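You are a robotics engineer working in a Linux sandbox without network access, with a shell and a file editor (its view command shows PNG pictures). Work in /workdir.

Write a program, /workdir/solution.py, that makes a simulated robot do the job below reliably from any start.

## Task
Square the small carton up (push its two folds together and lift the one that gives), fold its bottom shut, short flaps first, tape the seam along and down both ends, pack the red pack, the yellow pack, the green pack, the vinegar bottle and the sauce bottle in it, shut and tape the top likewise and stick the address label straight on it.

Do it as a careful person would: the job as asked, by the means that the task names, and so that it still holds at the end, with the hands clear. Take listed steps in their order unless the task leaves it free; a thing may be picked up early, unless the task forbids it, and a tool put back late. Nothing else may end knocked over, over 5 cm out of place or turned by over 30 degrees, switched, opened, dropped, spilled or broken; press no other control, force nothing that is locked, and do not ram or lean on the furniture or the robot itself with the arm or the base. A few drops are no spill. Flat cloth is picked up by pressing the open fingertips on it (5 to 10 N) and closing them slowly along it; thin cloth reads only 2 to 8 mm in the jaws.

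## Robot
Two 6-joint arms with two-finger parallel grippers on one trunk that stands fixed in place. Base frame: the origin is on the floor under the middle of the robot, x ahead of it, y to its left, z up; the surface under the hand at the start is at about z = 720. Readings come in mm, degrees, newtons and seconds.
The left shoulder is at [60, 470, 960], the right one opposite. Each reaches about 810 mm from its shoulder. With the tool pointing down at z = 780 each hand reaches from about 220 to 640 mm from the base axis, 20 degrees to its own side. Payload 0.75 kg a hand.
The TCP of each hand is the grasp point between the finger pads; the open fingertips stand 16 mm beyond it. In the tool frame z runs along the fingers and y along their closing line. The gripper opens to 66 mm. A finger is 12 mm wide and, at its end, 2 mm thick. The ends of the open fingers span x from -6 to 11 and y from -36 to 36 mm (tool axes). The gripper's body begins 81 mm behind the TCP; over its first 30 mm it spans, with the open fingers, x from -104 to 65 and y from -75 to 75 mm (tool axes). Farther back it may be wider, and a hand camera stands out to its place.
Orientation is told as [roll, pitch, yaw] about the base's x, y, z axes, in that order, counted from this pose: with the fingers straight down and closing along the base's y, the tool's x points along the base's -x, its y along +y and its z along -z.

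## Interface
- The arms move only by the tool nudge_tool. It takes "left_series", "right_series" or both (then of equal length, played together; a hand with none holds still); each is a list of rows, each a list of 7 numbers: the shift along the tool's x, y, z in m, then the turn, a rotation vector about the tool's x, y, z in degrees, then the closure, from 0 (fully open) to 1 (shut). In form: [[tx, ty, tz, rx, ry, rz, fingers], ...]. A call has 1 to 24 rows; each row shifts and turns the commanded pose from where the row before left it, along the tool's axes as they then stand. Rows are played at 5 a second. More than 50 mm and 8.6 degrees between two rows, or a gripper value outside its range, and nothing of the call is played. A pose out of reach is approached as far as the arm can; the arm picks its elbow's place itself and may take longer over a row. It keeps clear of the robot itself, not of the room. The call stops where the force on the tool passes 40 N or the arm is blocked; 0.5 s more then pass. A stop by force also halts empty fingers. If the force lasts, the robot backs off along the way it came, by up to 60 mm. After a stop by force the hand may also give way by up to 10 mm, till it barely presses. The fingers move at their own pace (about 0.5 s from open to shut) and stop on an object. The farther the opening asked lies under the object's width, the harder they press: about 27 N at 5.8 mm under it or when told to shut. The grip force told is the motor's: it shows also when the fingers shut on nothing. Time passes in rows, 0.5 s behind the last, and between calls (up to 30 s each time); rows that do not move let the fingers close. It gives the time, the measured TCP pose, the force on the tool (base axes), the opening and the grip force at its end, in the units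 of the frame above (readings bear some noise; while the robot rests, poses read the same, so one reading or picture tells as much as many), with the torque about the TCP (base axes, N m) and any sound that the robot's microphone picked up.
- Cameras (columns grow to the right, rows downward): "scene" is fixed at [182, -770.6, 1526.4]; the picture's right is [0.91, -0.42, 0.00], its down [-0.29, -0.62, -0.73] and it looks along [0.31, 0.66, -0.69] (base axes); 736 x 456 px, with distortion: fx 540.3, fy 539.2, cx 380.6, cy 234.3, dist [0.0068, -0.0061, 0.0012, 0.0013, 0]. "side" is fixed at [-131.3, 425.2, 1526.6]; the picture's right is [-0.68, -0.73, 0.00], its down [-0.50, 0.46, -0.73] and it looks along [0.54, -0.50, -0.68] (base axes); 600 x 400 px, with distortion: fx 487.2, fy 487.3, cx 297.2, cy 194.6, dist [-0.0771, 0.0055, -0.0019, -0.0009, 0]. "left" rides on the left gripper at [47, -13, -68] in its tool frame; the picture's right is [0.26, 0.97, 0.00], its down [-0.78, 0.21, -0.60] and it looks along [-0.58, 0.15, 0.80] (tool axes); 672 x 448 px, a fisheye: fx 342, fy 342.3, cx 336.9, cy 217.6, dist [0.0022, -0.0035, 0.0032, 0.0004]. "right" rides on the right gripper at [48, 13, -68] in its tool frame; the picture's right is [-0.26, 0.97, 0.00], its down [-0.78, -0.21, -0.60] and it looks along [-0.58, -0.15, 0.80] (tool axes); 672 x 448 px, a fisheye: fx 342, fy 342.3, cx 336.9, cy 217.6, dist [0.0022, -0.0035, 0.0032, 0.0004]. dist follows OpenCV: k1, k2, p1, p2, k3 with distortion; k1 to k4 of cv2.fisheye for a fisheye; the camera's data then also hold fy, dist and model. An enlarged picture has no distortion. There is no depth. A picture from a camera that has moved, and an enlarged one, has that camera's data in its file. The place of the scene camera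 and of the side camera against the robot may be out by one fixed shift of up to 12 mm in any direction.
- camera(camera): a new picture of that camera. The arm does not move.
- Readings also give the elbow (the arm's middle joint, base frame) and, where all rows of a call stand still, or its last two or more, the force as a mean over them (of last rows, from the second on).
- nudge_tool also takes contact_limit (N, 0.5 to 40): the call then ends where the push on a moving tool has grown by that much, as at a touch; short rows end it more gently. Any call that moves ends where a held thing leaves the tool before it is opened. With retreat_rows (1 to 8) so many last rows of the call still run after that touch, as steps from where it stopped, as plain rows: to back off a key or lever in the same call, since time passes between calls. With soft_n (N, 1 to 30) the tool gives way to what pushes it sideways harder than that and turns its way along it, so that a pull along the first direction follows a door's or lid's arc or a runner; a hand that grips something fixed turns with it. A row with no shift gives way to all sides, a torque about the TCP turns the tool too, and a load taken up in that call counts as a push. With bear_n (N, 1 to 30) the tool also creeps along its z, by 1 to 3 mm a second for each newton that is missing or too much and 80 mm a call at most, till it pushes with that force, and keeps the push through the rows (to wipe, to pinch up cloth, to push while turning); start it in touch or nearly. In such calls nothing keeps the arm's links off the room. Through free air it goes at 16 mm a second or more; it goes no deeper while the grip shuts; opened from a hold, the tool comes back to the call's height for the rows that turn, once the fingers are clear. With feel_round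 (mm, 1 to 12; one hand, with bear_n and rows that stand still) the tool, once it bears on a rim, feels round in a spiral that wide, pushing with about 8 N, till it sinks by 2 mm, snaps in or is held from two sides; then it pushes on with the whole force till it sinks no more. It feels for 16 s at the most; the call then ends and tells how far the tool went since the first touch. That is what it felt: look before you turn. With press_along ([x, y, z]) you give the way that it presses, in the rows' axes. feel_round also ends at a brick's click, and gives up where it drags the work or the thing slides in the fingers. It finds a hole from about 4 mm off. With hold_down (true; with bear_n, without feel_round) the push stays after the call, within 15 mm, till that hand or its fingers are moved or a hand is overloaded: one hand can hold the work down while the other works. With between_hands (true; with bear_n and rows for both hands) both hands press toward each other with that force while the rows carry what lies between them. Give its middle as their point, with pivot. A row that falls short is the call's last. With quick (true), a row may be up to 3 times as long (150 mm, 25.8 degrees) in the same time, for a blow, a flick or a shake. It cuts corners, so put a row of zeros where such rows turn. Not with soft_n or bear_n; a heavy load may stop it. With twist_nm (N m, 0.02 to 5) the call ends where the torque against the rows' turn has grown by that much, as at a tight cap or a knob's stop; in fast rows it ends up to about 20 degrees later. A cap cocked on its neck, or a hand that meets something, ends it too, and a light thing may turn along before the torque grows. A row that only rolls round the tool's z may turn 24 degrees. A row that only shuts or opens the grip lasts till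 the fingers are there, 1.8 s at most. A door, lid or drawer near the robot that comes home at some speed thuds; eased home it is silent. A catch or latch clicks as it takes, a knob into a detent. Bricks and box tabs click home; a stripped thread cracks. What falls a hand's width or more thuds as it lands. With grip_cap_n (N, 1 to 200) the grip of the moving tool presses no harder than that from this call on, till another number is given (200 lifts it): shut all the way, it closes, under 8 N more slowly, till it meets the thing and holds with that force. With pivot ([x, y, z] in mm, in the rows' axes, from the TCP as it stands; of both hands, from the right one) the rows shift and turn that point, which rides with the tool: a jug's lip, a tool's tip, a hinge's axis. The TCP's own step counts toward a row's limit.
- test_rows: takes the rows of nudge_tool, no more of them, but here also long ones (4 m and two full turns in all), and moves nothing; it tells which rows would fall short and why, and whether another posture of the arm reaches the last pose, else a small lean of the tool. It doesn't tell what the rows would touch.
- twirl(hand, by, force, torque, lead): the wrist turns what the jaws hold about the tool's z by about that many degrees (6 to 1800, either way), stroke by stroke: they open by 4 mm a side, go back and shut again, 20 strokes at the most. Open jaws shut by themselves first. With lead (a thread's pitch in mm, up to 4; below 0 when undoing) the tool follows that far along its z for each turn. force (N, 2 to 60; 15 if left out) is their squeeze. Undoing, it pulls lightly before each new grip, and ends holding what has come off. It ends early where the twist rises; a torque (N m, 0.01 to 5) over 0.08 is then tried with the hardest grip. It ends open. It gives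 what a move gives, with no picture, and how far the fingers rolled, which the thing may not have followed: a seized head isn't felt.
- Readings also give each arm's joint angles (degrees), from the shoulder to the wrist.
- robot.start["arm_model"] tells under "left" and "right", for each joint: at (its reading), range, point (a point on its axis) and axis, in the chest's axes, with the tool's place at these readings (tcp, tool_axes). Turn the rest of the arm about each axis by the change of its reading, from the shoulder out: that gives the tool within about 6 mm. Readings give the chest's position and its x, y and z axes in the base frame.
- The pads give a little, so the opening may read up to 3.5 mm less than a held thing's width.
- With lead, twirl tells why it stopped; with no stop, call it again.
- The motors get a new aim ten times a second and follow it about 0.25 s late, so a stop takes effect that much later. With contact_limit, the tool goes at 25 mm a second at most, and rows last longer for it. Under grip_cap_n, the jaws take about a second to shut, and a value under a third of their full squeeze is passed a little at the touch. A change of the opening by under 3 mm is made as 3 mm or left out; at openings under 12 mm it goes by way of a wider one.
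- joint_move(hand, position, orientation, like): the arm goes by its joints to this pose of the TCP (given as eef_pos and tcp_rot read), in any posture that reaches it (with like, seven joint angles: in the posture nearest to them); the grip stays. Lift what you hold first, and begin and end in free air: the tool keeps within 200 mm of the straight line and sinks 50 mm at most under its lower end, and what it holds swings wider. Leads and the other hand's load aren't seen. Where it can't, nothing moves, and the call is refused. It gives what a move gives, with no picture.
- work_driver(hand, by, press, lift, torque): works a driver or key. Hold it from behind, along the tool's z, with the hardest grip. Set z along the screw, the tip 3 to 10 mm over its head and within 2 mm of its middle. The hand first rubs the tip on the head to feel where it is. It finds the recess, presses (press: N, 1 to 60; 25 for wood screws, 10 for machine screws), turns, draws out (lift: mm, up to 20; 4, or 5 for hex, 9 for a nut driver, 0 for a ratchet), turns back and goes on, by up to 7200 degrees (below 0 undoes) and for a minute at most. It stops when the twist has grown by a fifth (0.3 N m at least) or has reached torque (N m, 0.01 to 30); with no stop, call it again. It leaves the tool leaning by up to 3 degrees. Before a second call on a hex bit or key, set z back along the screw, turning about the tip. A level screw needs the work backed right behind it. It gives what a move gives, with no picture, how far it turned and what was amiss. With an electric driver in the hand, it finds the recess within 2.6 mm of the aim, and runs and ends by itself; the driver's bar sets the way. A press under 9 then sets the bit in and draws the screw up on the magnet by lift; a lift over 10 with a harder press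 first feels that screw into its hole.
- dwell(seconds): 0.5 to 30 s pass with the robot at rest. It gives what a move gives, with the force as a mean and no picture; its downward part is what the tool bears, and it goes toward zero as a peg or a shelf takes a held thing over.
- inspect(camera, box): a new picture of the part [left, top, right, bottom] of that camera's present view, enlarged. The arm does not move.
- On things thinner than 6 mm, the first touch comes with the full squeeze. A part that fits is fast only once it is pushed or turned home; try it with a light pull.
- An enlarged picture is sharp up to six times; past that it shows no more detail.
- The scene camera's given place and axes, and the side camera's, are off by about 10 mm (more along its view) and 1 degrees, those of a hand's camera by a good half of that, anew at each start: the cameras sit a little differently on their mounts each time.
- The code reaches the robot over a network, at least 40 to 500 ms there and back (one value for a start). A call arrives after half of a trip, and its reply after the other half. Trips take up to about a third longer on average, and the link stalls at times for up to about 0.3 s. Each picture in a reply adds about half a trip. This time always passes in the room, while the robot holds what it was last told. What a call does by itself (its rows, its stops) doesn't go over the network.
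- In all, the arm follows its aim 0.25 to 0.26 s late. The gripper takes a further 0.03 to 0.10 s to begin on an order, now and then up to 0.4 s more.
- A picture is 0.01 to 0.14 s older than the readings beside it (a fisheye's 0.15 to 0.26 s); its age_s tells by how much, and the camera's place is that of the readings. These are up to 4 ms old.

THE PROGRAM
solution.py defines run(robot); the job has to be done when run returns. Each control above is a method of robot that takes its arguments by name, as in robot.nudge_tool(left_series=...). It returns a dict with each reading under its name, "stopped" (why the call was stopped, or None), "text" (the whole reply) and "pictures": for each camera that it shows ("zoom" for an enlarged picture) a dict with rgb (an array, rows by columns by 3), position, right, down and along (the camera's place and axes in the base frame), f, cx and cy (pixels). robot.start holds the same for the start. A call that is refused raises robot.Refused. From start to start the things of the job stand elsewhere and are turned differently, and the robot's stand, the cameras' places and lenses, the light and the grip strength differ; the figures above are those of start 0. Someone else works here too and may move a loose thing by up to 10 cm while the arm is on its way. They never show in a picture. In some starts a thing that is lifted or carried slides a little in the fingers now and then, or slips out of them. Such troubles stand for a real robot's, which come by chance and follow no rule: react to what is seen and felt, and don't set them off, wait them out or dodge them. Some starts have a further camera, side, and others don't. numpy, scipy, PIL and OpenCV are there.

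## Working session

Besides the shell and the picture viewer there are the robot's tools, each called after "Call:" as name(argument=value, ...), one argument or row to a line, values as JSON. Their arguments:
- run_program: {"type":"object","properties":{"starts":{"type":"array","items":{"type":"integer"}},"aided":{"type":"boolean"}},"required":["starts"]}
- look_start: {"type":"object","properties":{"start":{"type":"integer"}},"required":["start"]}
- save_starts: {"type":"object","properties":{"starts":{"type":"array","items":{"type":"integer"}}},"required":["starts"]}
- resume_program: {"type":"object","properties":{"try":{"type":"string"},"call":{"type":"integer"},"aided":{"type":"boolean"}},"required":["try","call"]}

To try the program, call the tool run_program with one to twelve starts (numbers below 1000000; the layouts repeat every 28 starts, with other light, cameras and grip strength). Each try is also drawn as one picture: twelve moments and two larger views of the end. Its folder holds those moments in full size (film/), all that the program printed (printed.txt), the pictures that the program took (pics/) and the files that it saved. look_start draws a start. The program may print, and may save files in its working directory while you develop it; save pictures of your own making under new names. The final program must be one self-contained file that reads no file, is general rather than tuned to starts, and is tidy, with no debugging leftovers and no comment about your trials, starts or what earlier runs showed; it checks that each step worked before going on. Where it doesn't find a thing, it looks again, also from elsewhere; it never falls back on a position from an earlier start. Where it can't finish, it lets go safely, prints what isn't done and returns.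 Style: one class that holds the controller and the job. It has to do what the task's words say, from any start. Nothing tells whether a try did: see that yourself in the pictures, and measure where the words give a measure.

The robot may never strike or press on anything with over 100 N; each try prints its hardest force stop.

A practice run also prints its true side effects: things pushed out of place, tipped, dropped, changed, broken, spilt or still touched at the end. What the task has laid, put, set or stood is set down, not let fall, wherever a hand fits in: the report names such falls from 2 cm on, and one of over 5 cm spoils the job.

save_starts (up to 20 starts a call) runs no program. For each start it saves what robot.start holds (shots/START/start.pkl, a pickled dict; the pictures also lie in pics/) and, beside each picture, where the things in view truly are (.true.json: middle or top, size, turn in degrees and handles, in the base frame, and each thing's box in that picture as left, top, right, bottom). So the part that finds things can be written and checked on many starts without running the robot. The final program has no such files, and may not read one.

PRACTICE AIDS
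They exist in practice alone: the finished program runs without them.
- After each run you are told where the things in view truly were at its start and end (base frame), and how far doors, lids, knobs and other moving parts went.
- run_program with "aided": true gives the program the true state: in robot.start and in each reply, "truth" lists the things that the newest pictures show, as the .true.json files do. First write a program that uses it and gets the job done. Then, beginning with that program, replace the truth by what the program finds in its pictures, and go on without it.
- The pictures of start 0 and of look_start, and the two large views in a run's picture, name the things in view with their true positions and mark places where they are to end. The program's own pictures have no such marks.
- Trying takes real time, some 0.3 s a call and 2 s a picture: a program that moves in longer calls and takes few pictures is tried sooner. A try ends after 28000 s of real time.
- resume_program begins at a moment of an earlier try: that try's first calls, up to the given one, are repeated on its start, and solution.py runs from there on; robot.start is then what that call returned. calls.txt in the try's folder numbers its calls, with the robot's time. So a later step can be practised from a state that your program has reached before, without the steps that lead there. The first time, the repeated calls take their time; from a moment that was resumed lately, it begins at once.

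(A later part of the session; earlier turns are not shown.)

```bash
cd /workdir; cat src/m_square.py src/m_carry.py
```

```text
    # ------------------------------------------------------------------ squaring up

    @staticmethod
    def fold_touch(hand, style, angle, out=0.0, up=0.0):
        """Fingertip and tool pose, in the flat carton's frame, on a fold when the walls stand at an angle.

        Only a fingertip's very edge can start a fold, since a flat face clamps its two layers. The left
        hand backs the lower layer with a corner, turned aside so that its other finger clears the rising wall.
        The style is the place along the folds, the left fold's travel, and which way round the hand is.
        """
        offset, travel, side = style
        angle = np.asarray(angle, float)
        zero = np.zeros(angle.shape)
        start = travel * (1 - cos(np.minimum(angle, 90))) - 185
        if hand == 'left':
            turn, lean, back = (np.interp(angle, [0, 22, 45, 65, 90], v) for v in
                                ([55, 55, 78, 85, 85], [30, 30, 22, 15, 12], [0, 0, 14, 30, 48]))
            tip = np.array([-2, -33.0 * side, 16])
            R = rot(Y, -back) @ rot(Z, side * turn) @ rot(Y, -lean) @ axes(-Z, y=X * side)
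            point = [start - out, offset + zero, 1 + 15 * sin(back) + up]
        else:
            lean, tip = np.interp(angle, [0, 20, 60, 90], [10, 14, 14, 8]), np.array([3, 33.0 * side, 16])
            R = rot(Y, lean) @ axes(-Z, y=X * side)
            point = [start + 220 + 150 * cos(angle) + out, offset + zero, 3.7 + 150 * sin(angle) + up]
        return tip, touching(np.stack(point, axis=-1), R, tip)

    def plan_squaring(self):
        """Where the flat carton has to lie, and how each hand is to touch its fold, for both hands to fit."""
        flat, blocks = self.things['flat carton'], self.obstacles('flat carton', 'table')
        moves = np.array(list(itertools.product(range(-80, 21, 20), range(-80, 61, 20), range(-18, 19, 6))))
        places = flat @ pose(moves * [1, 1, 0], rot(Z, moves[:, 2]))
        halfway = flat @ pose(moves * [0.5, 0.5, 0], rot(Z, moves[:, 2] / 2))
        rim = block_points((-185, 185), (-143, 143), (5, 6), 20)
        free = np.minimum(distance(place(places, rim), blocks), distance(place(halfway, rim), blocks) + 4)
        effort = length(moves * [1, 1, 3]) / 25 + 6 * moves.any(1)
        angles, best = np.array([2, 2, 22, 45, 65, 90, 135]), (-np.inf,)
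        for travel, offset in itertools.product((150, 110, 75), (0, -25, 25, -45, 45)):
            cost = effort + abs(offset) / 12 + (150 - travel) / 40
            worth = np.flatnonzero(((free > 9) | ~moves.any(1)) & (20 - cost > best[0]))
            room = distance(place(places[worth], along([[(travel - 295, w, 106) for w in (-143, 143)]], 20)[0]), blocks)
            sides = {}
            for hand in HANDS:
                paths = [self.fold_touch(hand, (offset, travel, side), angles, up=80 * np.eye(7)[0])[1] for side in (1, -1)]
                scores = ease(hand, places[worth, None, None] @ paths, hand_points(OPENING, 8), blocks)
                room, sides[hand] = np.minimum(room, scores.max(1)), 1 - 2 * scores.argmax(1)
            for k, score in enumerate(np.minimum(room, 20) - cost[worth]):
                if score > best[0]:
                    best = (score, room[k], places[worth[k]], {h: (offset, travel, sides[h][k]) for h in HANDS})
        return best[1:]

    def slide_carton(self, target):
        """Presses on the flat carton with both hands and draws it to another place."""
        flat, blocks = self.things['flat carton'], self.obstacles('flat carton', 'table')
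        way = np.concatenate([[pose(50 * Z) @ flat, flat], between(flat, target, 12), [pose(50 * Z) @ target]])
        paths = {}
        for hand in HANDS:
            s = SIDE[hand]
            presses = [touching((-s * u, w, 10), axes(-Z + s * X * tan(lean), y=Y * flip), TIP) for lean in (0, 18, 32)
                       for u, w in ((100, 0), (130, -30), (70, -30), (130, -90)) for flip in (1, -1)]
            options = way @ np.array(presses)[:, None]
            paths[hand] = options[np.minimum(ease(hand, options, hand_points(OPENING, 8), blocks), 25).argmax()]
        self.hover('flat carton', {h: inv(flat) @ paths[h][0] for h in HANDS}, OPENING)
        if gap(flat, self.things['flat carton'])[0] > 8:
            return
        self.move({h: pose(6 * Z) @ paths[h][1] for h in HANDS}, step=15, free=True)
        self.move({h: paths[h][1] for h in HANDS}, rows=3, push={h: (-9 * Z, TIP) for h in HANDS})
        drag = {h: 5 * unit(paths[h][-2, :3, 3] - paths[h][1, :3, 3]) for h in HANDS}
        self.follow({h: paths[h][2:5] for h in HANDS}, push={h: (drag[h] - 9 * Z, TIP) for h in HANDS})
        self.follow({h: paths[h][5:-1] for h in HANDS})
        self.move({h: paths[h][-2] for h in HANDS}, rows=2, push={h: (-6 * Z, TIP) for h in HANDS})
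        self.move({h: paths[h][-1] for h in HANDS}, step=12, push={h: NO_PUSH for h in HANDS})
        self.things['flat carton'] = target

    def open_sleeve(self, styles, height):
        """Pushes the folds together, lifts the right one and works the creases. False if it stays flat."""
        above = {h: self.fold_touch(h, styles[h], 2, 9, 80)[1] for h in HANDS}
        flat = self.hover('flat carton', above, OPENING)
        u, tips, level_of = flat[:3, 0], {h: self.fold_touch(h, styles[h], 0)[0] for h in HANDS}, {}

        def at(angle, out=0.0, up=0.0, hands=HANDS):
            return {h: flat @ self.fold_touch(h, styles[h], angle, out, up + level_of.get(h, 0))[1] for h in hands}

        def squeeze(force):
            return {h: (force * (SIDE[h] * u - 0.17 * Z * (h == 'left' and force > 9)), tips[h]) for h in HANDS}

        def tip(hand):
            return place(inv(flat) @ self.tool(hand), tips[hand])

        self.settle(at(2, 9, 25))
        self.settle(at(2, 9, 6))
        self.move({**at(2, 9, -5, ['left']), **at(2, 9, -13, ['right'])}, step=4)
        level_of = {'left': tip('left')[2] - 1, 'right': tip('right')[2] + height}
        self.move(at(2, 9, 7), free=True)
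        self.settle({**at(2, 7, 1.5, ['left']), **at(2, 7, 0, ['right'])}, tolerance=0.7)
        self.move(at(2), rows=4, push=squeeze(2))
        self.note('touch')
        self.move(at(2), rows=3, push=squeeze(10))
        self.note(2)
        self.move(at(8), rows=4)
        self.move(at(8), rows=4, push=squeeze(26))
        self.note(8)
        for angle, force in ((15, 26), (24, 22), (34, 15)):
            self.move(at(angle), rows=5, push=squeeze(force))
            self.note(angle)
            if not -15 < length(tip('right') - tip('left')) - 220 - 150 * cos(angle) < 15:
                self.move(at(4, 9, 60), rows=8, step=8, push={h: NO_PUSH for h in HANDS})
                return False
        for angle, force in ((46, 9), (60, 5), (74, 3), (88, 2)):
            self.move(at(angle), rows=5, step=8, push=squeeze(force))
            self.note(angle)
        self.move(at(88, 0, -6, ['right']), rows=4, push={'right': (-2 * u - 7 * Z, tips['right'])})
        self.move(at(88, 25, 20, ['left']), step=12, push={'left': NO_PUSH})
        self.move(at(60, 10, 190, ['left']))
        self.move(at(60, 60, 230, ['left']))
        self.follow(at(np.linspace(92, 137, 14), 0, -2, ['right']), push={'right': (-u - 3 * Z, tips['right'])})
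        self.note(135)
        self.take(self.robot.dwell(seconds=9))
        self.follow(at(np.arange(135, 89, -5), 5, 4, ['right']), push={'right': NO_PUSH})
        self.move(at(90, 22, 14, ['right']), step=10)
        self.move(at(90, 22, 70, ['right']))
        del self.things['flat carton']
        self.things['box'] = flat @ pose((styles['left'][1] - 75, 0, 76.6), rot(X, -90))
        return True

    def square_up(self):
        for height in (0, 1.5, -1, 3):
            for _ in range(4):
                _, place_for_it, styles = self.plan_squaring()
                if np.allclose(place_for_it, self.things['flat carton']):
                    break
                self.slide_carton(place_for_it)
                self.look_for('flat carton', *HANDS)
            else:
                raise Trouble('the flat carton does not slide')
            if self.open_sleeve(styles, height):
                self.look_for('box', *HANDS)
                return
            self.look_for('flat carton', *HANDS)
        raise Trouble('the carton stays flat')
    # ------------------------------------------------------------------ carrying the box between the hands

    def upper_end(self):
        """Which end of the standing box is up: 0 for its top, 1 for its bottom."""
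        return int(self.things['box'][2, 2] < 0)

    def note_flaps(self, short, long):
        """Notes the angles at which the upper flaps now stand, and the room that the box then takes."""
        self.flaps[self.upper_end()] = short, short, long, long
        top, bottom = np.interp(self.flaps[:, 2:].min(1), [20, 50, 85], [144, 122, 70])
        self.shapes['box'] = ((226, 156, top + bottom), (0, 0, (top - bottom) / 2))

    def box_points(self, spacing):
        size, middle = np.array(self.shapes['box'])
        return block_points(*np.column_stack([middle - size / 2, middle + size / 2]), spacing)

    def box_way(self, box, goal, turn, n):
        """Level frames and box poses on the way to (x, y, yaw), rolled about u by `turn`, just clear of the table."""
        k = np.r_[0, np.linspace(0, 1, n), 1]
        start = np.r_[box[:2, 3], yaw_of(box)]
        track = start + np.outer(k, np.array(goal) - start)
        frames = pose(track * [1, 1, 0], rot(Z, track[:, 2]))
        turns = rot(X, turn * k) @ rot(Z, -start[2]) @ box[:3, :3]
        depth = -(self.box_points(999) @ np.swapaxes(turns, 1, 2))[..., 2].min(1)
        frames[:, 2, 3] = TABLE + depth + np.r_[0, [16] * n, 0]
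        return frames, frames @ pose(R=turns), k

    @staticmethod
    def end_touch(hand, grip, turn, k):
        """Tool poses in the box's level frame for a hand that presses on an end wall while the box rolls."""
        lean, first, last = grip[:3]
        inward, rise = SIDE[hand] * X, 30 * (Z + (turn != 0) * rot(X, -turn) @ Z) + (hand == 'right') * 3 * Z
        R = rot(X, first + (last - first) * k) @ axes(sin(lean) * inward - cos(lean) * Z, x=-inward)
        return touching(rot(X, turn * k) @ rise - 113.5 * inward, R, END_TIP)

    def plan_carry(self, box, goal, turn):
        """The room that there is for a carry, and the best grips.

        The left hand rolls the box on two fingertips, set aslant so that they also keep it square; the
        right one is a pivot. Both lean far out, where their rubber pads touch the card. A grip is the
        lean, the slant at the beginning and at the end, and the wrist's bend.
        """
        frames, boxes, k = self.box_way(box, goal, turn, 7)
        room = distance(place(boxes, self.box_points(30)), self.obstacles('box', 'table'))[1:].min() + 5
        slants = itertools.product((0, -30, 25), repeat=2) if turn else [(a, a) for a in (0, 20, -20, 35)]
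        choices = {'left': [(lean, slant - turn / 2, slant + turn / 2) for lean in (65, 58)
                            for slant in (-15, 0, -30, 15, -45)],
                   'right': [(lean, *slant) for slant in slants for lean in (58, 64, 54)]}
        grips, own, blocks = {}, block(np.eye(4), *self.shapes['box']), self.obstacles('box')
        self.dbg={'box':round(room)}
        for hand in HANDS if room > 0 else ():
            tools = frames @ np.array([self.end_touch(hand, grip, turn, k) for grip in choices[hand]])
            points = hand_points(0 if turn and hand == 'right' else OPENING, 30)
            clear = pose(-20 * SIDE[hand] * frames[[0, -1], :3, 0] + 40 * Z) @ tools[:, [0, -1]]
            paths = np.concatenate([clear[:, :1], tools, clear[:, 1:]], axis=1)
            scores = np.minimum([ease(hand, paths, points, blocks, bend) for bend in (1, -1)],
                                distance(place((inv(boxes) @ tools)[:, 1::3], points), [own]).min(1) + 20).T
            self.dbg[hand]=round(scores.max())
            best = np.minimum(scores, 22).argmax()
            grips[hand], room = (*choices[hand][best // 2], 1 - 2 * (best % 2)), min(room, scores.max())
        return room, grips

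    def carry(self, goal, turn):
        """Takes the box between the hands, rolls it and sets it down at (x, y, yaw)."""
        room, grips = self.plan_carry(self.things['box'], goal, turn)
        print('carry', goal, turn, round(room), grips)
        if room < 2:
            raise Trouble('there is no room to turn the carton')
        openings = {'left': OPENING, 'right': 0 if turn else OPENING}
        self.travel({h: inverse(h, self.frame('box') @ pose((-20 * SIDE[h], 0, 40))
                                @ self.end_touch(h, grips[h], turn, np.zeros(())), grips[h][3]) for h in HANDS}, openings)
        self.confirm('box', *HANDS)
        frames, boxes, k = self.box_way(self.things['box'], goal, turn, 25 if turn else 13)
        tools = {h: frames @ self.end_touch(h, grips[h], turn, k) for h in HANDS}

        def at(i, out=0.0, up=0.0):
            return {h: pose(up * Z - out * SIDE[h] * frames[i, :3, 0]) @ tools[h][i] for h in HANDS}

        def squeeze(i, force):
            return {h: (SIDE[h] * force * frames[i, :3, 0], END_TIP) for h in HANDS}

        self.move(at(0, 20), free=True)
        self.settle(at(0, 8))
        self.move(at(0), rows=3, push=squeeze(0, 2))
        self.move(at(0), rows=4, push=squeeze(0, 14))
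        self.note('squeezed')
        self.rolls = sorted({0, turn})
        self.move(at(1, up=4), rows=4)
        self.note('lifted')
        for i in range(2, len(k) - 1, 6):
            self.follow({h: pose(4 * Z) @ tools[h][i:i + 6] for h in HANDS}, push=squeeze(i + 5, 14))
            self.note(i, frame=frames[i + 5])
        self.move(at(-1, up=-2), rows=6)
        self.note('down', frame=frames[-1])
        self.move(at(-1), rows=4, push=squeeze(-1, 0))
        self.move(at(-1, 20), step=7)
        self.move(at(-1, 20, 40), free=True)
        self.things['box'], self.rolls = boxes[-1], sorted({0, -turn})
        self.look_for('box', *HANDS)
        self.rolls = [0]
        if gap(self.things['box'], boxes[-1])[1] > 45:
            raise Trouble('the carton slipped')

    def roll_box(self, turn, goal):
        """Brings the box to (x, y, yaw), rolled by a quarter or half turn, with a stop on the way where that helps."""
        box = self.things['box']
        if abs(turn) < 180 and self.plan_carry(box, goal, turn)[0] > 12:
            return self.carry(goal, turn)
        best, middle = (-np.inf,), (box[:2, 3] + goal[:2]) / 2
        stops = [np.r_[middle + (dx, dy), yaw] for dx in (0, 35, -30) for yaw in (-65, -50, -80) for dy in (0, 40, -40)]
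        for stop, turns in itertools.product(stops, ((90, 90), (-90, -90)) if abs(turn) == 180 else ((turn, 0), (0, turn))):
            room = self.plan_carry(box, stop, turns[0])[0]
            if room > best[0]:
                room = min(room, self.plan_carry(self.box_way(box, stop, turns[0], 2)[1][-1], goal, turns[1])[0])
            if room > best[0]:
                best = (room, stop, turns)
            if room > 20:
                break
        self.carry(best[1], best[2][0])
        self.carry(goal, best[2][1])

    def station_room(self, frames):
        """How well the hands, the gun and the box itself fit in if the box is worked on in these level frames."""
        frames, blocks, gunless = frames[:, None], self.obstacles('box'), self.obstacles('box', 'gun')
        feet = place(frames[:, 0], block_points((-113, 113), (-78, 78), (0, 0), 26))
        feet[..., 2] = TABLE + 12
        guns, hand = self.gun_on_box(TAPE_WAY), hand_points(OPENING, 18)
        stowing = [pose((u, w, z), rot(Y, tilt) @ rot(Z, -90)) @ self.top_grip(name, lean, offset)
                   for name, (u, w, tilt, lean, offset) in STOWAGE.items() for z in (-64, 158)]
        ways = [(h, stroke) for h in HANDS for stroke in self.flap_strokes(h)]
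        ways += [('left', [pose(50 * Z) @ T, T]) for T in (self.hold_touch(90), self.side_hold())]
        ways += [('right', spaced(guns @ self.gun_grip(52), 2))]
        ways += [('right', stowing[k:k + 2]) for k in range(0, 10, 2) if frames[0, 0, 2, 3] < TABLE + 100]
        rooms = [ease(h, frames @ np.array(way), hand, gunless if len(way) > 9 else blocks)
                 for h, way in ways]
        return np.min(rooms + [distance(feet, self.obstacles('box', 'table')) + 4, self.inland(frames[:, 0, :3, 3]) - 72,
                               distance(place(frames @ guns, GUN_POINTS), gunless[:1] + gunless[2:]).min(1) + 14], axis=0)

    def stations(self, height):
        """Places (x, y, yaw) to work on a box whose middle is at a height, best first, and the room at each."""
        places = np.array(list(itertools.product(range(325, 416, 15), range(-175, -54, 15), (-45, -41, -36))), float)
        rooms = self.station_room(pose(places * [1, 1, 0] + height * Z, rot(Z, places[:, 2])))
        order = np.argsort(-rooms)
        return places[order], rooms[order]

    def bring_to_station(self):
        """Shifts the standing box if it stands where the hands do not fit in."""
        for _ in range(2):
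            here = self.station_room(self.frame('box')[None])[0]
            places, rooms = self.stations(self.things['box'][2, 3]) if here < 6 else (None, [0])
            print('station room',round(here),round(rooms[0]))
            if here > rooms[0] - 6:
                return
            self.roll_box(0, places[0])

    def stand_box(self, up):
        """Stands the box at the work place with its top up (1) or down (-1)."""
        top = (inv(self.frame('box')) @ self.things['box'])[:3, 2]
        turn = 90 * round(wrap(90 * up - atan(top[2], top[1])) / 90)
        size, middle = self.shapes['box']
        places, rooms = self.stations(TABLE + size[2] / 2 - up * middle[2])
        print('station',places[0],round(rooms[0]))
        if turn:
            self.roll_box(turn, places[0])
```

```bash
cd /workdir; cat src/m_flaps.py src/m_tape.py src/m_pack.py src/m_label.py src/m_job.py
```

```text
    # ------------------------------------------------------------------ folding the flaps

    @staticmethod
    def flap_touch(hinge, inward, R, tip, angle, radius):
        """Tool pose that puts a fingertip on a flap folded by an angle, that fingertip, and the way it pushes."""
        radial, normal = sin(angle) * inward + cos(angle) * Z, cos(angle) * inward - sin(angle) * Z
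        return touching(hinge + radius * radial - 2 * normal, R, tip), tip, normal

    def short_touch(self, hand, angle):
        s = SIDE[hand]
        R = axes(-Z + s * X * tan(25) - s * Y * tan(8), y=-X)
        return self.flap_touch(np.array([-110 * s, 0, 64]), s * X, R, (3, 18 * s, 16), angle, 56 - angle / 45)

    def long_touch(self, hand, angle, opening=36):
        s = SIDE[hand]
        R = axes(-Z - s * Y * tan(22) + s * X * tan(32), y=s * Y)
        return self.flap_touch(np.array([-18 * s, 75 * s, 68]), -s * Y, R, (3, opening / 2, 16), angle, 59 - angle / 13)

    @staticmethod
    def straddle(hand, roll):
        """A hand across a long flap's end: one finger lies on the short flap, the other rolls over the long one."""
        across = sin(roll) * np.array([-sin(29), 0, cos(29)]) - cos(roll) * Y
        T = touching((75, -42, 63), axes((-cos(29), 0, -sin(29)), y=across), (3, -34, 16))
        return pose(R=rot(Z, 180 * (hand == 'left'))) @ T

    def flap_strokes(self, hand):
        """The poses that a hand goes through in folding the flaps, stroke by stroke."""
        return [[self.short_touch(hand, a)[0] for a in (-12, 45, 98)],
                [pose(90 * Z) @ self.straddle(hand, 35), *(self.straddle(hand, roll) for roll in (35, 65, 95)),
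                 self.straddle(hand, 62) @ pose(-80 * Z)],
                [pose(55 * Z) @ self.long_touch(hand, 8)[0], *(self.long_touch(hand, a)[0] for a in (8, 45, 90))]]

    def fold_short_flaps(self, box):
        """Both hands crease a short flap each."""
        self.settle({h: box @ self.short_touch(h, -12)[0] for h in HANDS}, tolerance=2)
        for angle in (-4, 4, 12, 20, 28, 36, 44, 52, 60, 75, 90, 97):
            touches = {h: self.short_touch(h, angle) for h in HANDS}
            force = np.interp(angle, [0, 15, 90], [0, 6, 4])
            self.move({h: box @ t[0] for h, t in touches.items()}, rows=3,
                      push={h: (force * box[:3, :3] @ t[2], t[1]) for h, t in touches.items()})
        self.note('short', frame=box)
        self.move({h: box @ self.short_touch(h, 45)[0] for h in HANDS}, step=10, push=dict.fromkeys(HANDS, NO_PUSH))
        self.move({h: box @ pose((-25 * SIDE[h], 0, 70)) @ self.short_touch(h, 20)[0] for h in HANDS},
                  opening=dict.fromkeys(HANDS, OPENING), free=True)

    def start_long_flaps(self, box):
        """The hands hold the short flaps down from the ends and roll the long ones half over them."""
        self.come_down({h: pose(32 * Z) @ box @ self.straddle(h, 35) for h in HANDS}, 60, OPENING)
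        self.move({h: box @ self.straddle(h, 35) for h in HANDS}, rows=7, push=dict.fromkeys(HANDS, (-13 * Z, TIP)))
        for roll in (50, 62, 72, 82, 89, 95):
            inward = np.interp(roll, [50, 85], [0, 3.5]) * box[:3, 1]
            self.move({h: box @ self.straddle(h, roll) for h in HANDS}, rows=4,
                      push={h: (-SIDE[h] * inward - 14 * Z, TIP) for h in HANDS})
            if roll>70: self.note(('roll',roll), frame=box)

    def leave_straddle(self, box, hand, roll):
        self.move({hand: box @ self.straddle(hand, roll)}, rows=5, push={hand: (-6 * Z, TIP)})
        self.move({hand: pose(4 * Z) @ box @ self.straddle(hand, roll)}, rows=3, push={hand: NO_PUSH})
        self.move({hand: self.wanted(hand) @ pose(-80 * Z)}, step=10)
        self.shift({hand: 50 * Z}, free=True)

    def fold_long_flap(self, box, hand):
        """Folds a long flap flat and stays on it. The pad bears down along the flap, so that the box stays."""
        self.come_down({hand: box @ self.long_touch(hand, 8)[0]}, 55, 36)
        angle, extra = 14.0, 0.0
        for _ in range(20):
            angle = min(angle + 9, 90)
            T, tip, normal = self.long_touch(hand, angle)
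            normal = box[:3, :3] @ normal
            force = np.interp(angle, [22, 48], [0, 8]) + extra
            down = min(0.6, tan(90 - angle)) * np.cross(SIDE[hand] * box[:3, 0], normal)
            self.move({hand: box @ T}, rows=3, push={hand: (force * (normal + down), tip)})
            at = place(inv(box) @ self.tool(hand), tip)
            reached = atan(75 - SIDE[hand] * at[1], at[2] - 68) + 2
            extra = np.clip(extra + 0.7 * self.shortfall(hand, normal) @ normal, -4, 7)
            self.note(('long', round(angle), round(reached), round(extra)), [hand], frame=box)
            if reached > 82:
                break
            angle = min(angle, reached + 2)
        else:
            raise Trouble('a long flap does not fold')
        self.follow({hand: [box @ self.long_touch(hand, 90, width)[0] for width in (30, 24, 18, 12, 12)]},
                    opening={hand: [30, 24, 18, 12, 12]}, push={hand: (-17 * Z, TIP)})

    def fold_flaps(self):
        """Folds the upper flaps, short ones first, and creases them.

        A long flap jams on short ones that have sprung back, so these are held down till it lies over them.
        One hand always holds the box down while the other folds.
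        """
        self.bring_to_station()
        box = self.hover('box', {h: pose(50 * Z) @ self.short_touch(h, -12)[0] for h in HANDS}, 36)
        self.fold_short_flaps(box)
        self.start_long_flaps(box)
        for hand in HANDS:
            self.leave_straddle(box, hand, 62)
            self.note('out', frame=box)
            self.fold_long_flap(box, hand)
            self.note('flat', frame=box)
        for angle, force in ((75, 5), (60, 1), (42, 0)):
            touches = {h: self.long_touch(h, angle, 12) for h in HANDS}
            self.move({h: box @ t[0] for h, t in touches.items()}, rows=4,
                      push={h: (-force * Z, t[1]) for h, t in touches.items()})
            self.note(angle, frame=box)
        self.move({h: self.wanted(h) @ pose(-60 * Z) for h in HANDS}, free=True)
        self.note_flaps(87, 52)
        self.look_for('box', *HANDS)
        if self.flaps[self.upper_end()].min() < 35:
            raise Trouble('a flap has sprung back')

    @staticmethod
    def hold_touch(angle, u=-30):
        """The left hand with a fingertip on each long flap."""
        return touching((u, 0, 70 + 54 * cos(angle)), axes(-Z + X * tan(42), x=-X), (9, 0, 16))

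    def shut_flaps(self):
        """The left hand presses both long flaps shut and stays on them. Returns the box's level frame."""
        box = self.hover('box', {'left': pose(52 * Z) @ self.hold_touch(42)}, OPENING)
        self.settle({'left': pose(12 * Z) @ box @ self.hold_touch(42)}, tolerance=2)
        for angle, force in ((50, 2), (58, 7), (66, 11), (75, 14), (85, 17), (90, 20)):
            self.move({'left': box @ self.hold_touch(angle)}, rows=3, push={'left': (-force * Z, TIP)},
                      opening={'left': min(OPENING, 150 - 108 * sin(angle))})
        self.note_flaps(90, 90)
        return box
    # ------------------------------------------------------------------ taping

    @staticmethod
    def gun_grip(lean):
        """Tool pose in the gun's frame. The gun's weight turns it in the jaws till its tail rests on the hand."""
        return pose((-42, -17, 25), axes((sin(lean), 0, -cos(lean)), y=-Y))

    @staticmethod
    def gun_on_box(way):
        """Poses of the gun in the box's level frame along rows of the roller's way."""
        way = np.asarray(way, float)
        return touching(np.outer(way[:, 0], X) + np.outer(way[:, 1], Z), rot(Y, way[:, 2]) @ rot(X, 90), ROLLER)

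    @staticmethod
    def side_hold():
        """The left hand on the far flap, clear of the gun."""
        inward = rot(Z, -58) @ X
        return touching((-15, 58, 70), axes(inward * tan(53) - Z, x=inward), END_TIP)

    def take_gun(self):
        """Picks the gun up with the right hand."""
        gun = self.hover('gun', {'right': pose(70 * Z) @ self.gun_grip(48)}, OPENING)
        self.settle({'right': gun @ self.gun_grip(48)})
        self.seize('right', 'gun', self.gun_grip(52), GUN_POINTS, (16, 28))
        self.load['right'] = (3.7, place(inv(self.gun_grip(52)), (30, -5, 29)))
        self.shift({'right': 40 * Z}, step=6)
        self.shift({'right': 60 * Z}, step=15)
        self.measure_grip('right', (4, 1.5, 4, 1, 4, 0.7))

    def roll_tape(self, box, grip, way, offset=np.zeros(3)):
        """Runs the roller along part of its way, while the left hand takes half of its thrust.

        Where the roller sinks in farther than planned, the way is shifted, so that the push stays the same.
        """
        roller = pose(place(inv(grip), ROLLER))
        for stop in way:
            force, gun = box[:3, :3] @ [stop[3], 0, stop[4]], box @ self.gun_on_box([stop])[0]
            target = pose(offset + GUN_GIVE * (force @ gun[:3, 1]) * gun[:3, 1]) @ gun @ grip @ roller
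            start = self.wanted('right') @ roller
            rows = max(3, int(gap(start, target)[0] / (7 if force.any() else 20)))
            self.follow({'right': between(start, target, rows) @ inv(roller), 'left': [self.wanted('left')] * rows},
                        push={'right': (force, roller[:3, 3]), 'left': (-20 * Z - force * [0.5, 0.5, 0], TIP)})
            if length(force) > 5 and stop[0] != -122:
                sunk = (self.tool('right') @ roller - target)[:3, 3] @ unit(force)
                offset = limited(offset + 0.7 * sunk * unit(force), 16)
            self.gunnote((stop.round().astype(int), (box[:3,:3].T@offset).round()), box, grip)
        return offset

    def tape_seam(self):
        """Holds the long flaps shut and tapes up one end, along the seam and down the other end."""
        self.bring_to_station()
        self.take_gun()
        box = self.shut_flaps()
        self.travel({'right': box @ self.gun_on_box(TAPE_WAY)[0] @ self.taken['right'][2]})
        grip = self.measure_grip('right', (3, 1, 3, 0.5, 3, 0.5))
        offset = self.roll_tape(box, grip, TAPE_WAY[1:12])
        self.shift({'left': 8 * Z}, rows=4, push={'left': NO_PUSH})
        self.shift({'left': 30 * Z}, opening={'left': 16})
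        self.travel({'left': pose(35 * Z) @ box @ self.side_hold()})
        self.move({'left': box @ self.side_hold()}, rows=5)
        self.move({'left': box @ self.side_hold()}, rows=3, push={'left': (-20 * Z, TIP)})
        self.roll_tape(box, grip, TAPE_WAY[12:], offset)
        self.shift({'right': box[:3, :3] @ (0, -80, 60)}, step=15)
        self.gunnote('away', box, grip)
        self.shift({'left': 8 * Z}, rows=4, push={'left': NO_PUSH})
        self.shift({'left': 50 * Z})
        self.rest('left')
        for T in self.gun_on_box([(-130, 125, 30), (0, 140, 65), (120, 140, 82)]):
            self.move({'right': box @ pose(-70 * Y) @ T @ grip}, free=True)
        self.put_back('right')
        if not self.is_taped(self.look_for('box', *HANDS)):
            raise Trouble('the tape does not lie along the seam and down both ends')

    def is_taped(self, views):
        box, shares = self.frame('box'), []
        for way, normal in ((((-100, 0, 70), (100, 0, 70)), Z), (((-112, 0, 62), (-112, 0, 38)), -X),
                            (((112, 0, 62), (112, 0, 38)), X)):
            points = place(box, along([way], 4)[0])
            facing = [view for view in views if unit(view['pose'][:3, 3] - points[0]) @ box[:3, :3] @ normal > 0.15]
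            shares += [np.mean(vote(likeness(seen_at(facing, points), 'tape')) > 0.2)] if facing else []
        print('taped',shares)
        return min(shares) > 0.7
    # ------------------------------------------------------------------ packing

    def top_grip(self, name, lean, offset=0, side=1):
        """Tool pose in a thing's frame, with the fingertips on a pack's header or a bottle's cap."""
        height = self.shapes[name][0][2] + (1 if name in PACKS else 3)
        return pose((-offset, 0, height), axes(-Z - X * tan(lean), x=side * X))

    def grip_room(self, hand, name, places, grip, spare=0):
        """How well a hand fits in on a thing at these places, for each way round that it can be taken."""
        turns = pose(R=rot(Z, np.arange(0, 360, 180 if name in PACKS else 30)))
        tools = np.asarray(places)[..., None, :, :] @ turns @ grip
        farther = spare * unit(tools[..., :3, 3] - [60, 470 * SIDE[hand], 800])
        paths = np.stack([tools, pose(55 * Z + farther) @ tools], axis=-3)
        return ease(hand, paths, hand_points(36, 8), self.obstacles(name)), turns

    def plan_relay(self, name):
        """The left hand's grip on a thing, and a place on the table where the right hand can take it over."""
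        spots = np.array([level(x, y, TABLE, yaw) for x in range(230, 540, 20) for y in range(-80, 130, 20)
                          for yaw in (range(0, 180, 30) if name in PACKS else (0,))])
        size = np.array(self.shapes[name][0]) / 2
        feet = place(spots, block_points((-size[0], size[0]), (-size[1], size[1]), (8, 9), 18))
        free = np.minimum(distance(feet, self.obstacles(name, 'table')) - 8, self.inland(feet).min(1) - 15)
        spots, free = spots[free > 0], free[free > 0]
        taking = self.top_grip(name, *STOWAGE[name][3:])
        free = np.minimum(free, self.grip_room('right', name, spots, taking, 20)[0].max(1))
        spots, free = spots[free > 0], free[free > 0]
        best = (-np.inf,)
        for lean, side in itertools.product((0, 15, 30), (1, -1)) if len(spots) else ():
            grip = self.top_grip(name, lean, 0, side)
            there, turns = self.grip_room('left', name, spots, grip, 10)
            here = self.grip_room('left', name, self.things[name], grip, 10)[0].max()
            score = np.minimum(np.minimum(there, free[:, None]), here)
            score = np.minimum(score, 24) + 0.02 * (np.minimum(there, 40) + free[:, None]) - lean / 8
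            spot, turn = np.unravel_index(score.argmax(), score.shape)
            if score.max() > best[0]:
                best = (score.max(), grip, spots[spot] @ turns[turn])
        if best[0] < 0:
            raise Trouble(f'there is no room to hand the {name} over')
        return best[1:]

    def pick(self, hand, name, grip):
        """Takes a thing from above and lifts it."""
        room, turns = self.grip_room(hand, name, self.things[name], grip)
        self.things[name] = self.things[name] @ turns[room.argmax()]
        thing = self.hover(name, {hand: pose(47 * Z) @ grip}, 36)
        self.settle({hand: pose(22 * Z) @ thing @ grip}, tolerance=2)
        self.settle({hand: thing @ grip})
        size, middle = np.array(self.shapes[name])
        self.seize(hand, name, grip, block_points(*np.column_stack([middle - size / 2, middle + size / 2]), 24),
                   (1.5, 9) if name in PACKS else (16, 24))
        self.shift({hand: 24 * Z}, step=6)
        self.shift({hand: 20 * Z}, step=10)

    def pack(self, name):
        """The left hand brings a thing within the right one's reach, and that stands it in the box."""
        u, w, tilt, lean, offset = STOWAGE[name]
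        taking = self.top_grip(name, lean, offset)
        if self.grip_room('right', name, self.things[name], taking)[0].max() < 6:
            grip, spot = self.plan_relay(name)
            print(name, 'relay', spot[:2, 3], round(yaw_of(spot)))
            self.pick('left', name, grip)
            self.put('left', spot, 40)
            self.rest('left')
        self.pick('right', name, taking)
        self.look_at_box('left')
        self.put('right', self.frame('box') @ pose((u, w, -64 + abs(tilt) / 3), rot(Y, tilt) @ rot(Z, -90)), 222)
        self.packed_check(name)
        del self.things[name]
        self.rest('right')

    def look_at_box(self, hand):
        views = self.look(self.things['box'][:3, 3] + 40 * Z, 340, {hand: 92 * SIDE[hand]}, 55)
        if not self.adopt('box', *self.fit('box', views, self.things['box'], 5)):
            self.look_for('box', hand)
        self.rest(hand)
    # ------------------------------------------------------------------ the label

    @staticmethod
    def label_pinch(pitch, slant, side):
        """Tool pose, in the label's frame, that pinches its free end and bends it up by the pitch."""
        return pose((0, -19, 0), rot(X, -pitch)) @ touching((0, -23, 0), rot(Z, slant) @ axes(Y, x=side * X), TIP)

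    def plan_label(self):
        """The tool's ways for peeling the label off and for rolling it onto the box, and its place there."""
        box, blocks, best = self.frame('box'), self.obstacles('label'), (-np.inf,)
        label, points = self.things['label'], hand_points(32, 18)
        peel = pose([(0, 0, -9), (0, 0, 0), (0, -6, 16), (0, -18, 42), (0, -30, 70), (0, -36, 100)])
        roll = pose([(0, 76 - 76 * cos(a), 76 * sin(a) + 1.5 + 30 * (a > 50)) for a in (51, 50, 40, 30, 20, 10, 0)])
        for slant, side in itertools.product((0, -20, 20, -40, 40, -60, 60), (1, -1)):
            takes = [(label @ peel @ self.label_pinch(pitch, slant, side), bend, abs(pitch - 30) / 6)
                     for pitch in (25, 35, 45, 55, 65) for bend in (1, -1)]
            takes = [(np.concatenate([[way[0] @ pose(-35 * Z)], way]), *rest) for way, *rest in takes]
            places = [box @ pose((0, w, 70), rot(Z, yaw)) for w in (33, -33) for yaw in (90, -90)]
            lays = [(np.concatenate([way, [way[-1] @ pose(-35 * Z)]]), bend, abs(pitch - 32) / 3, at)
                    for at in places for pitch in (34, 42) for bend in (1, -1)
                    for way in [at @ roll @ self.label_pinch(pitch, slant, side)]]
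            chosen = [max(((min(ease('right', way, points, blocks, bend), most) - most - cost, way, bend, *rest)
                           for way, bend, cost, *rest in options), key=lambda option: option[0])
                      for options, most in ((takes, 18), (lays, 8))]
            score = chosen[0][0] + chosen[1][0] - abs(slant) / 10
            if score > best[0]:
                best = (score, chosen[0][1:], chosen[1][1:]); self.dbg=(slant,side,round(chosen[0][0]),round(chosen[1][0]))
        if best[0] < -32:
            raise Trouble('the label is out of reach')
        return best[1:]

    def stick_label(self):
        """Peels the label off, rolls it onto the box, and presses it down."""
        self.look_for('label', 'right')
        (take, bend), (lay, lay_bend, at) = self.plan_label()
        L=self.things['label']
        self.travel({'right': inverse('right', take[0], bend)}, opening={'right': 32})
        self.settle({'right': take[0]})
        self.confirm('label', 'right')
        take = self.things['label'] @ inv(L) @ take
        self.settle({'right': take[1]})
        self.move({'right': take[2]}, rows=3, opening={'right': [20, 8, 0]})
        self.move({'right': take[2]}, rows=3)
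        self.lab('shut',L)
        for T in take[3:]:
            self.move({'right': T}, step=6)
        self.lab('off',L)
        del self.things['label']
        self.held['right'] = block_points((-60, 60), (-25, 25), (20, 115), 40)
        self.travel({'right': inverse('right', lay[0], lay_bend)})
        self.held['right'] = np.zeros((0, 3))
        self.settle({'right': lay[0]})
        self.settle({'right': lay[1]})
        self.see('hover',at)
        for T in lay[2:-1]:
            self.move({'right': T}, rows=3)
            self.see('lay',at)
        box = self.frame('box')
        u, w, _ = place(inv(box) @ at, (0, 12, 0))
        hold = box @ pose(w * Y) @ self.hold_touch(90, u)
        self.come_down({'left': pose(8 * Z) @ hold}, 30, 40)
        self.move({'left': hold}, rows=4, push={'left': (-8 * Z, TIP)})
        self.see('held',at)
        self.drive({'right': [self.goal['right']] * 3}, opening={'right': 12})
        self.see('open',at)
        self.move({'right': lay[-1]}, step=5)
        self.see('out',at)
        self.draw_back('right')
        self.shift({'left': 30 * Z}, step=8, push={'left': NO_PUSH})
        self.rest('left')
        self.see('free',at)
        dabs = [box @ touching((u, w, 70), axes(-Z + Y * tan(10), x=-X), TIP) for u in (0, -19, -38, -50, 19, 38, 50)]
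        self.come_down({'right': pose(25 * Z) @ dabs[0]}, 30, 50)
        for T in dabs:
            self.move({'right': pose(25 * Z) @ T}, free=True)
            self.move({'right': T}, rows=4)
            self.move({'right': T}, rows=3, push={'right': (-10 * Z, TIP)})
            self.move({'right': pose(25 * Z) @ T}, rows=3, push={'right': NO_PUSH})
            self.lab('dab',at)
        self.see('done',at)
    # ------------------------------------------------------------------ the job

    def survey(self):
        """Looks over the table with both hand cameras, calibrates the arms from the pictures and finds the things."""
        views = []
        for postures in SURVEY:
            self.swing(dict(zip(HANDS, np.array(postures, float))))
            self.drive({h: [self.goal[h]] for h in HANDS})
            views += self.photos(*HANDS)
        if self.calibrate(views) < 200:
            raise Trouble('the cameras show too little to calibrate the arms')
        for view in views:
            view['image'] = past_fingers(view)
        self.find_all(views)

    def steps(self):
        """The parts of the job, and the things that each needs to look for anew if it has to be tried again."""
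        return [('finding the things', self.survey, ()),
                ('squaring the carton up', self.square_up, ('flat carton', 'box')),
                ('standing it bottom up', lambda: self.stand_box(-1), ('box',)),
                ('folding the bottom', self.fold_flaps, ('box',)),
                ('taping the bottom', self.tape_seam, ('box', 'gun')),
                ('turning the carton upright', lambda: self.stand_box(1), ('box',)),
                *((f'packing the {name}', lambda name=name: self.pack(name), ('box', name)) for name in STOWAGE),
                ('folding the top', self.fold_flaps, ('box',)),
                ('taping the top', self.tape_seam, ('box', 'gun')),
                ('sticking the label on', self.stick_label, ('box',)),
                ('drawing the hands clear', self.rest, ())]

    def attempt(self, title, step, needs):
        """Does a step; if it fails, lets go, looks again and tries anew. False if that is no use."""
        for again in range(4):
            try:
                for name in needs if again else ():
                    if name in self.things:
                        self.look_for(name, *LOOKERS.get(name, ['left']))
                step()
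                return True
            except (Trouble, self.robot.Refused) as trouble:
                print(f'Trouble in {title}: {trouble}')
                self.let_go()
        return False

    def work(self):
        steps = self.steps()
        while steps and self.attempt(*steps[0]):
            del steps[0]
        print('Not done: ' + ', '.join(title for title, _, _ in steps) if steps else 'The carton is packed and labelled.')
```

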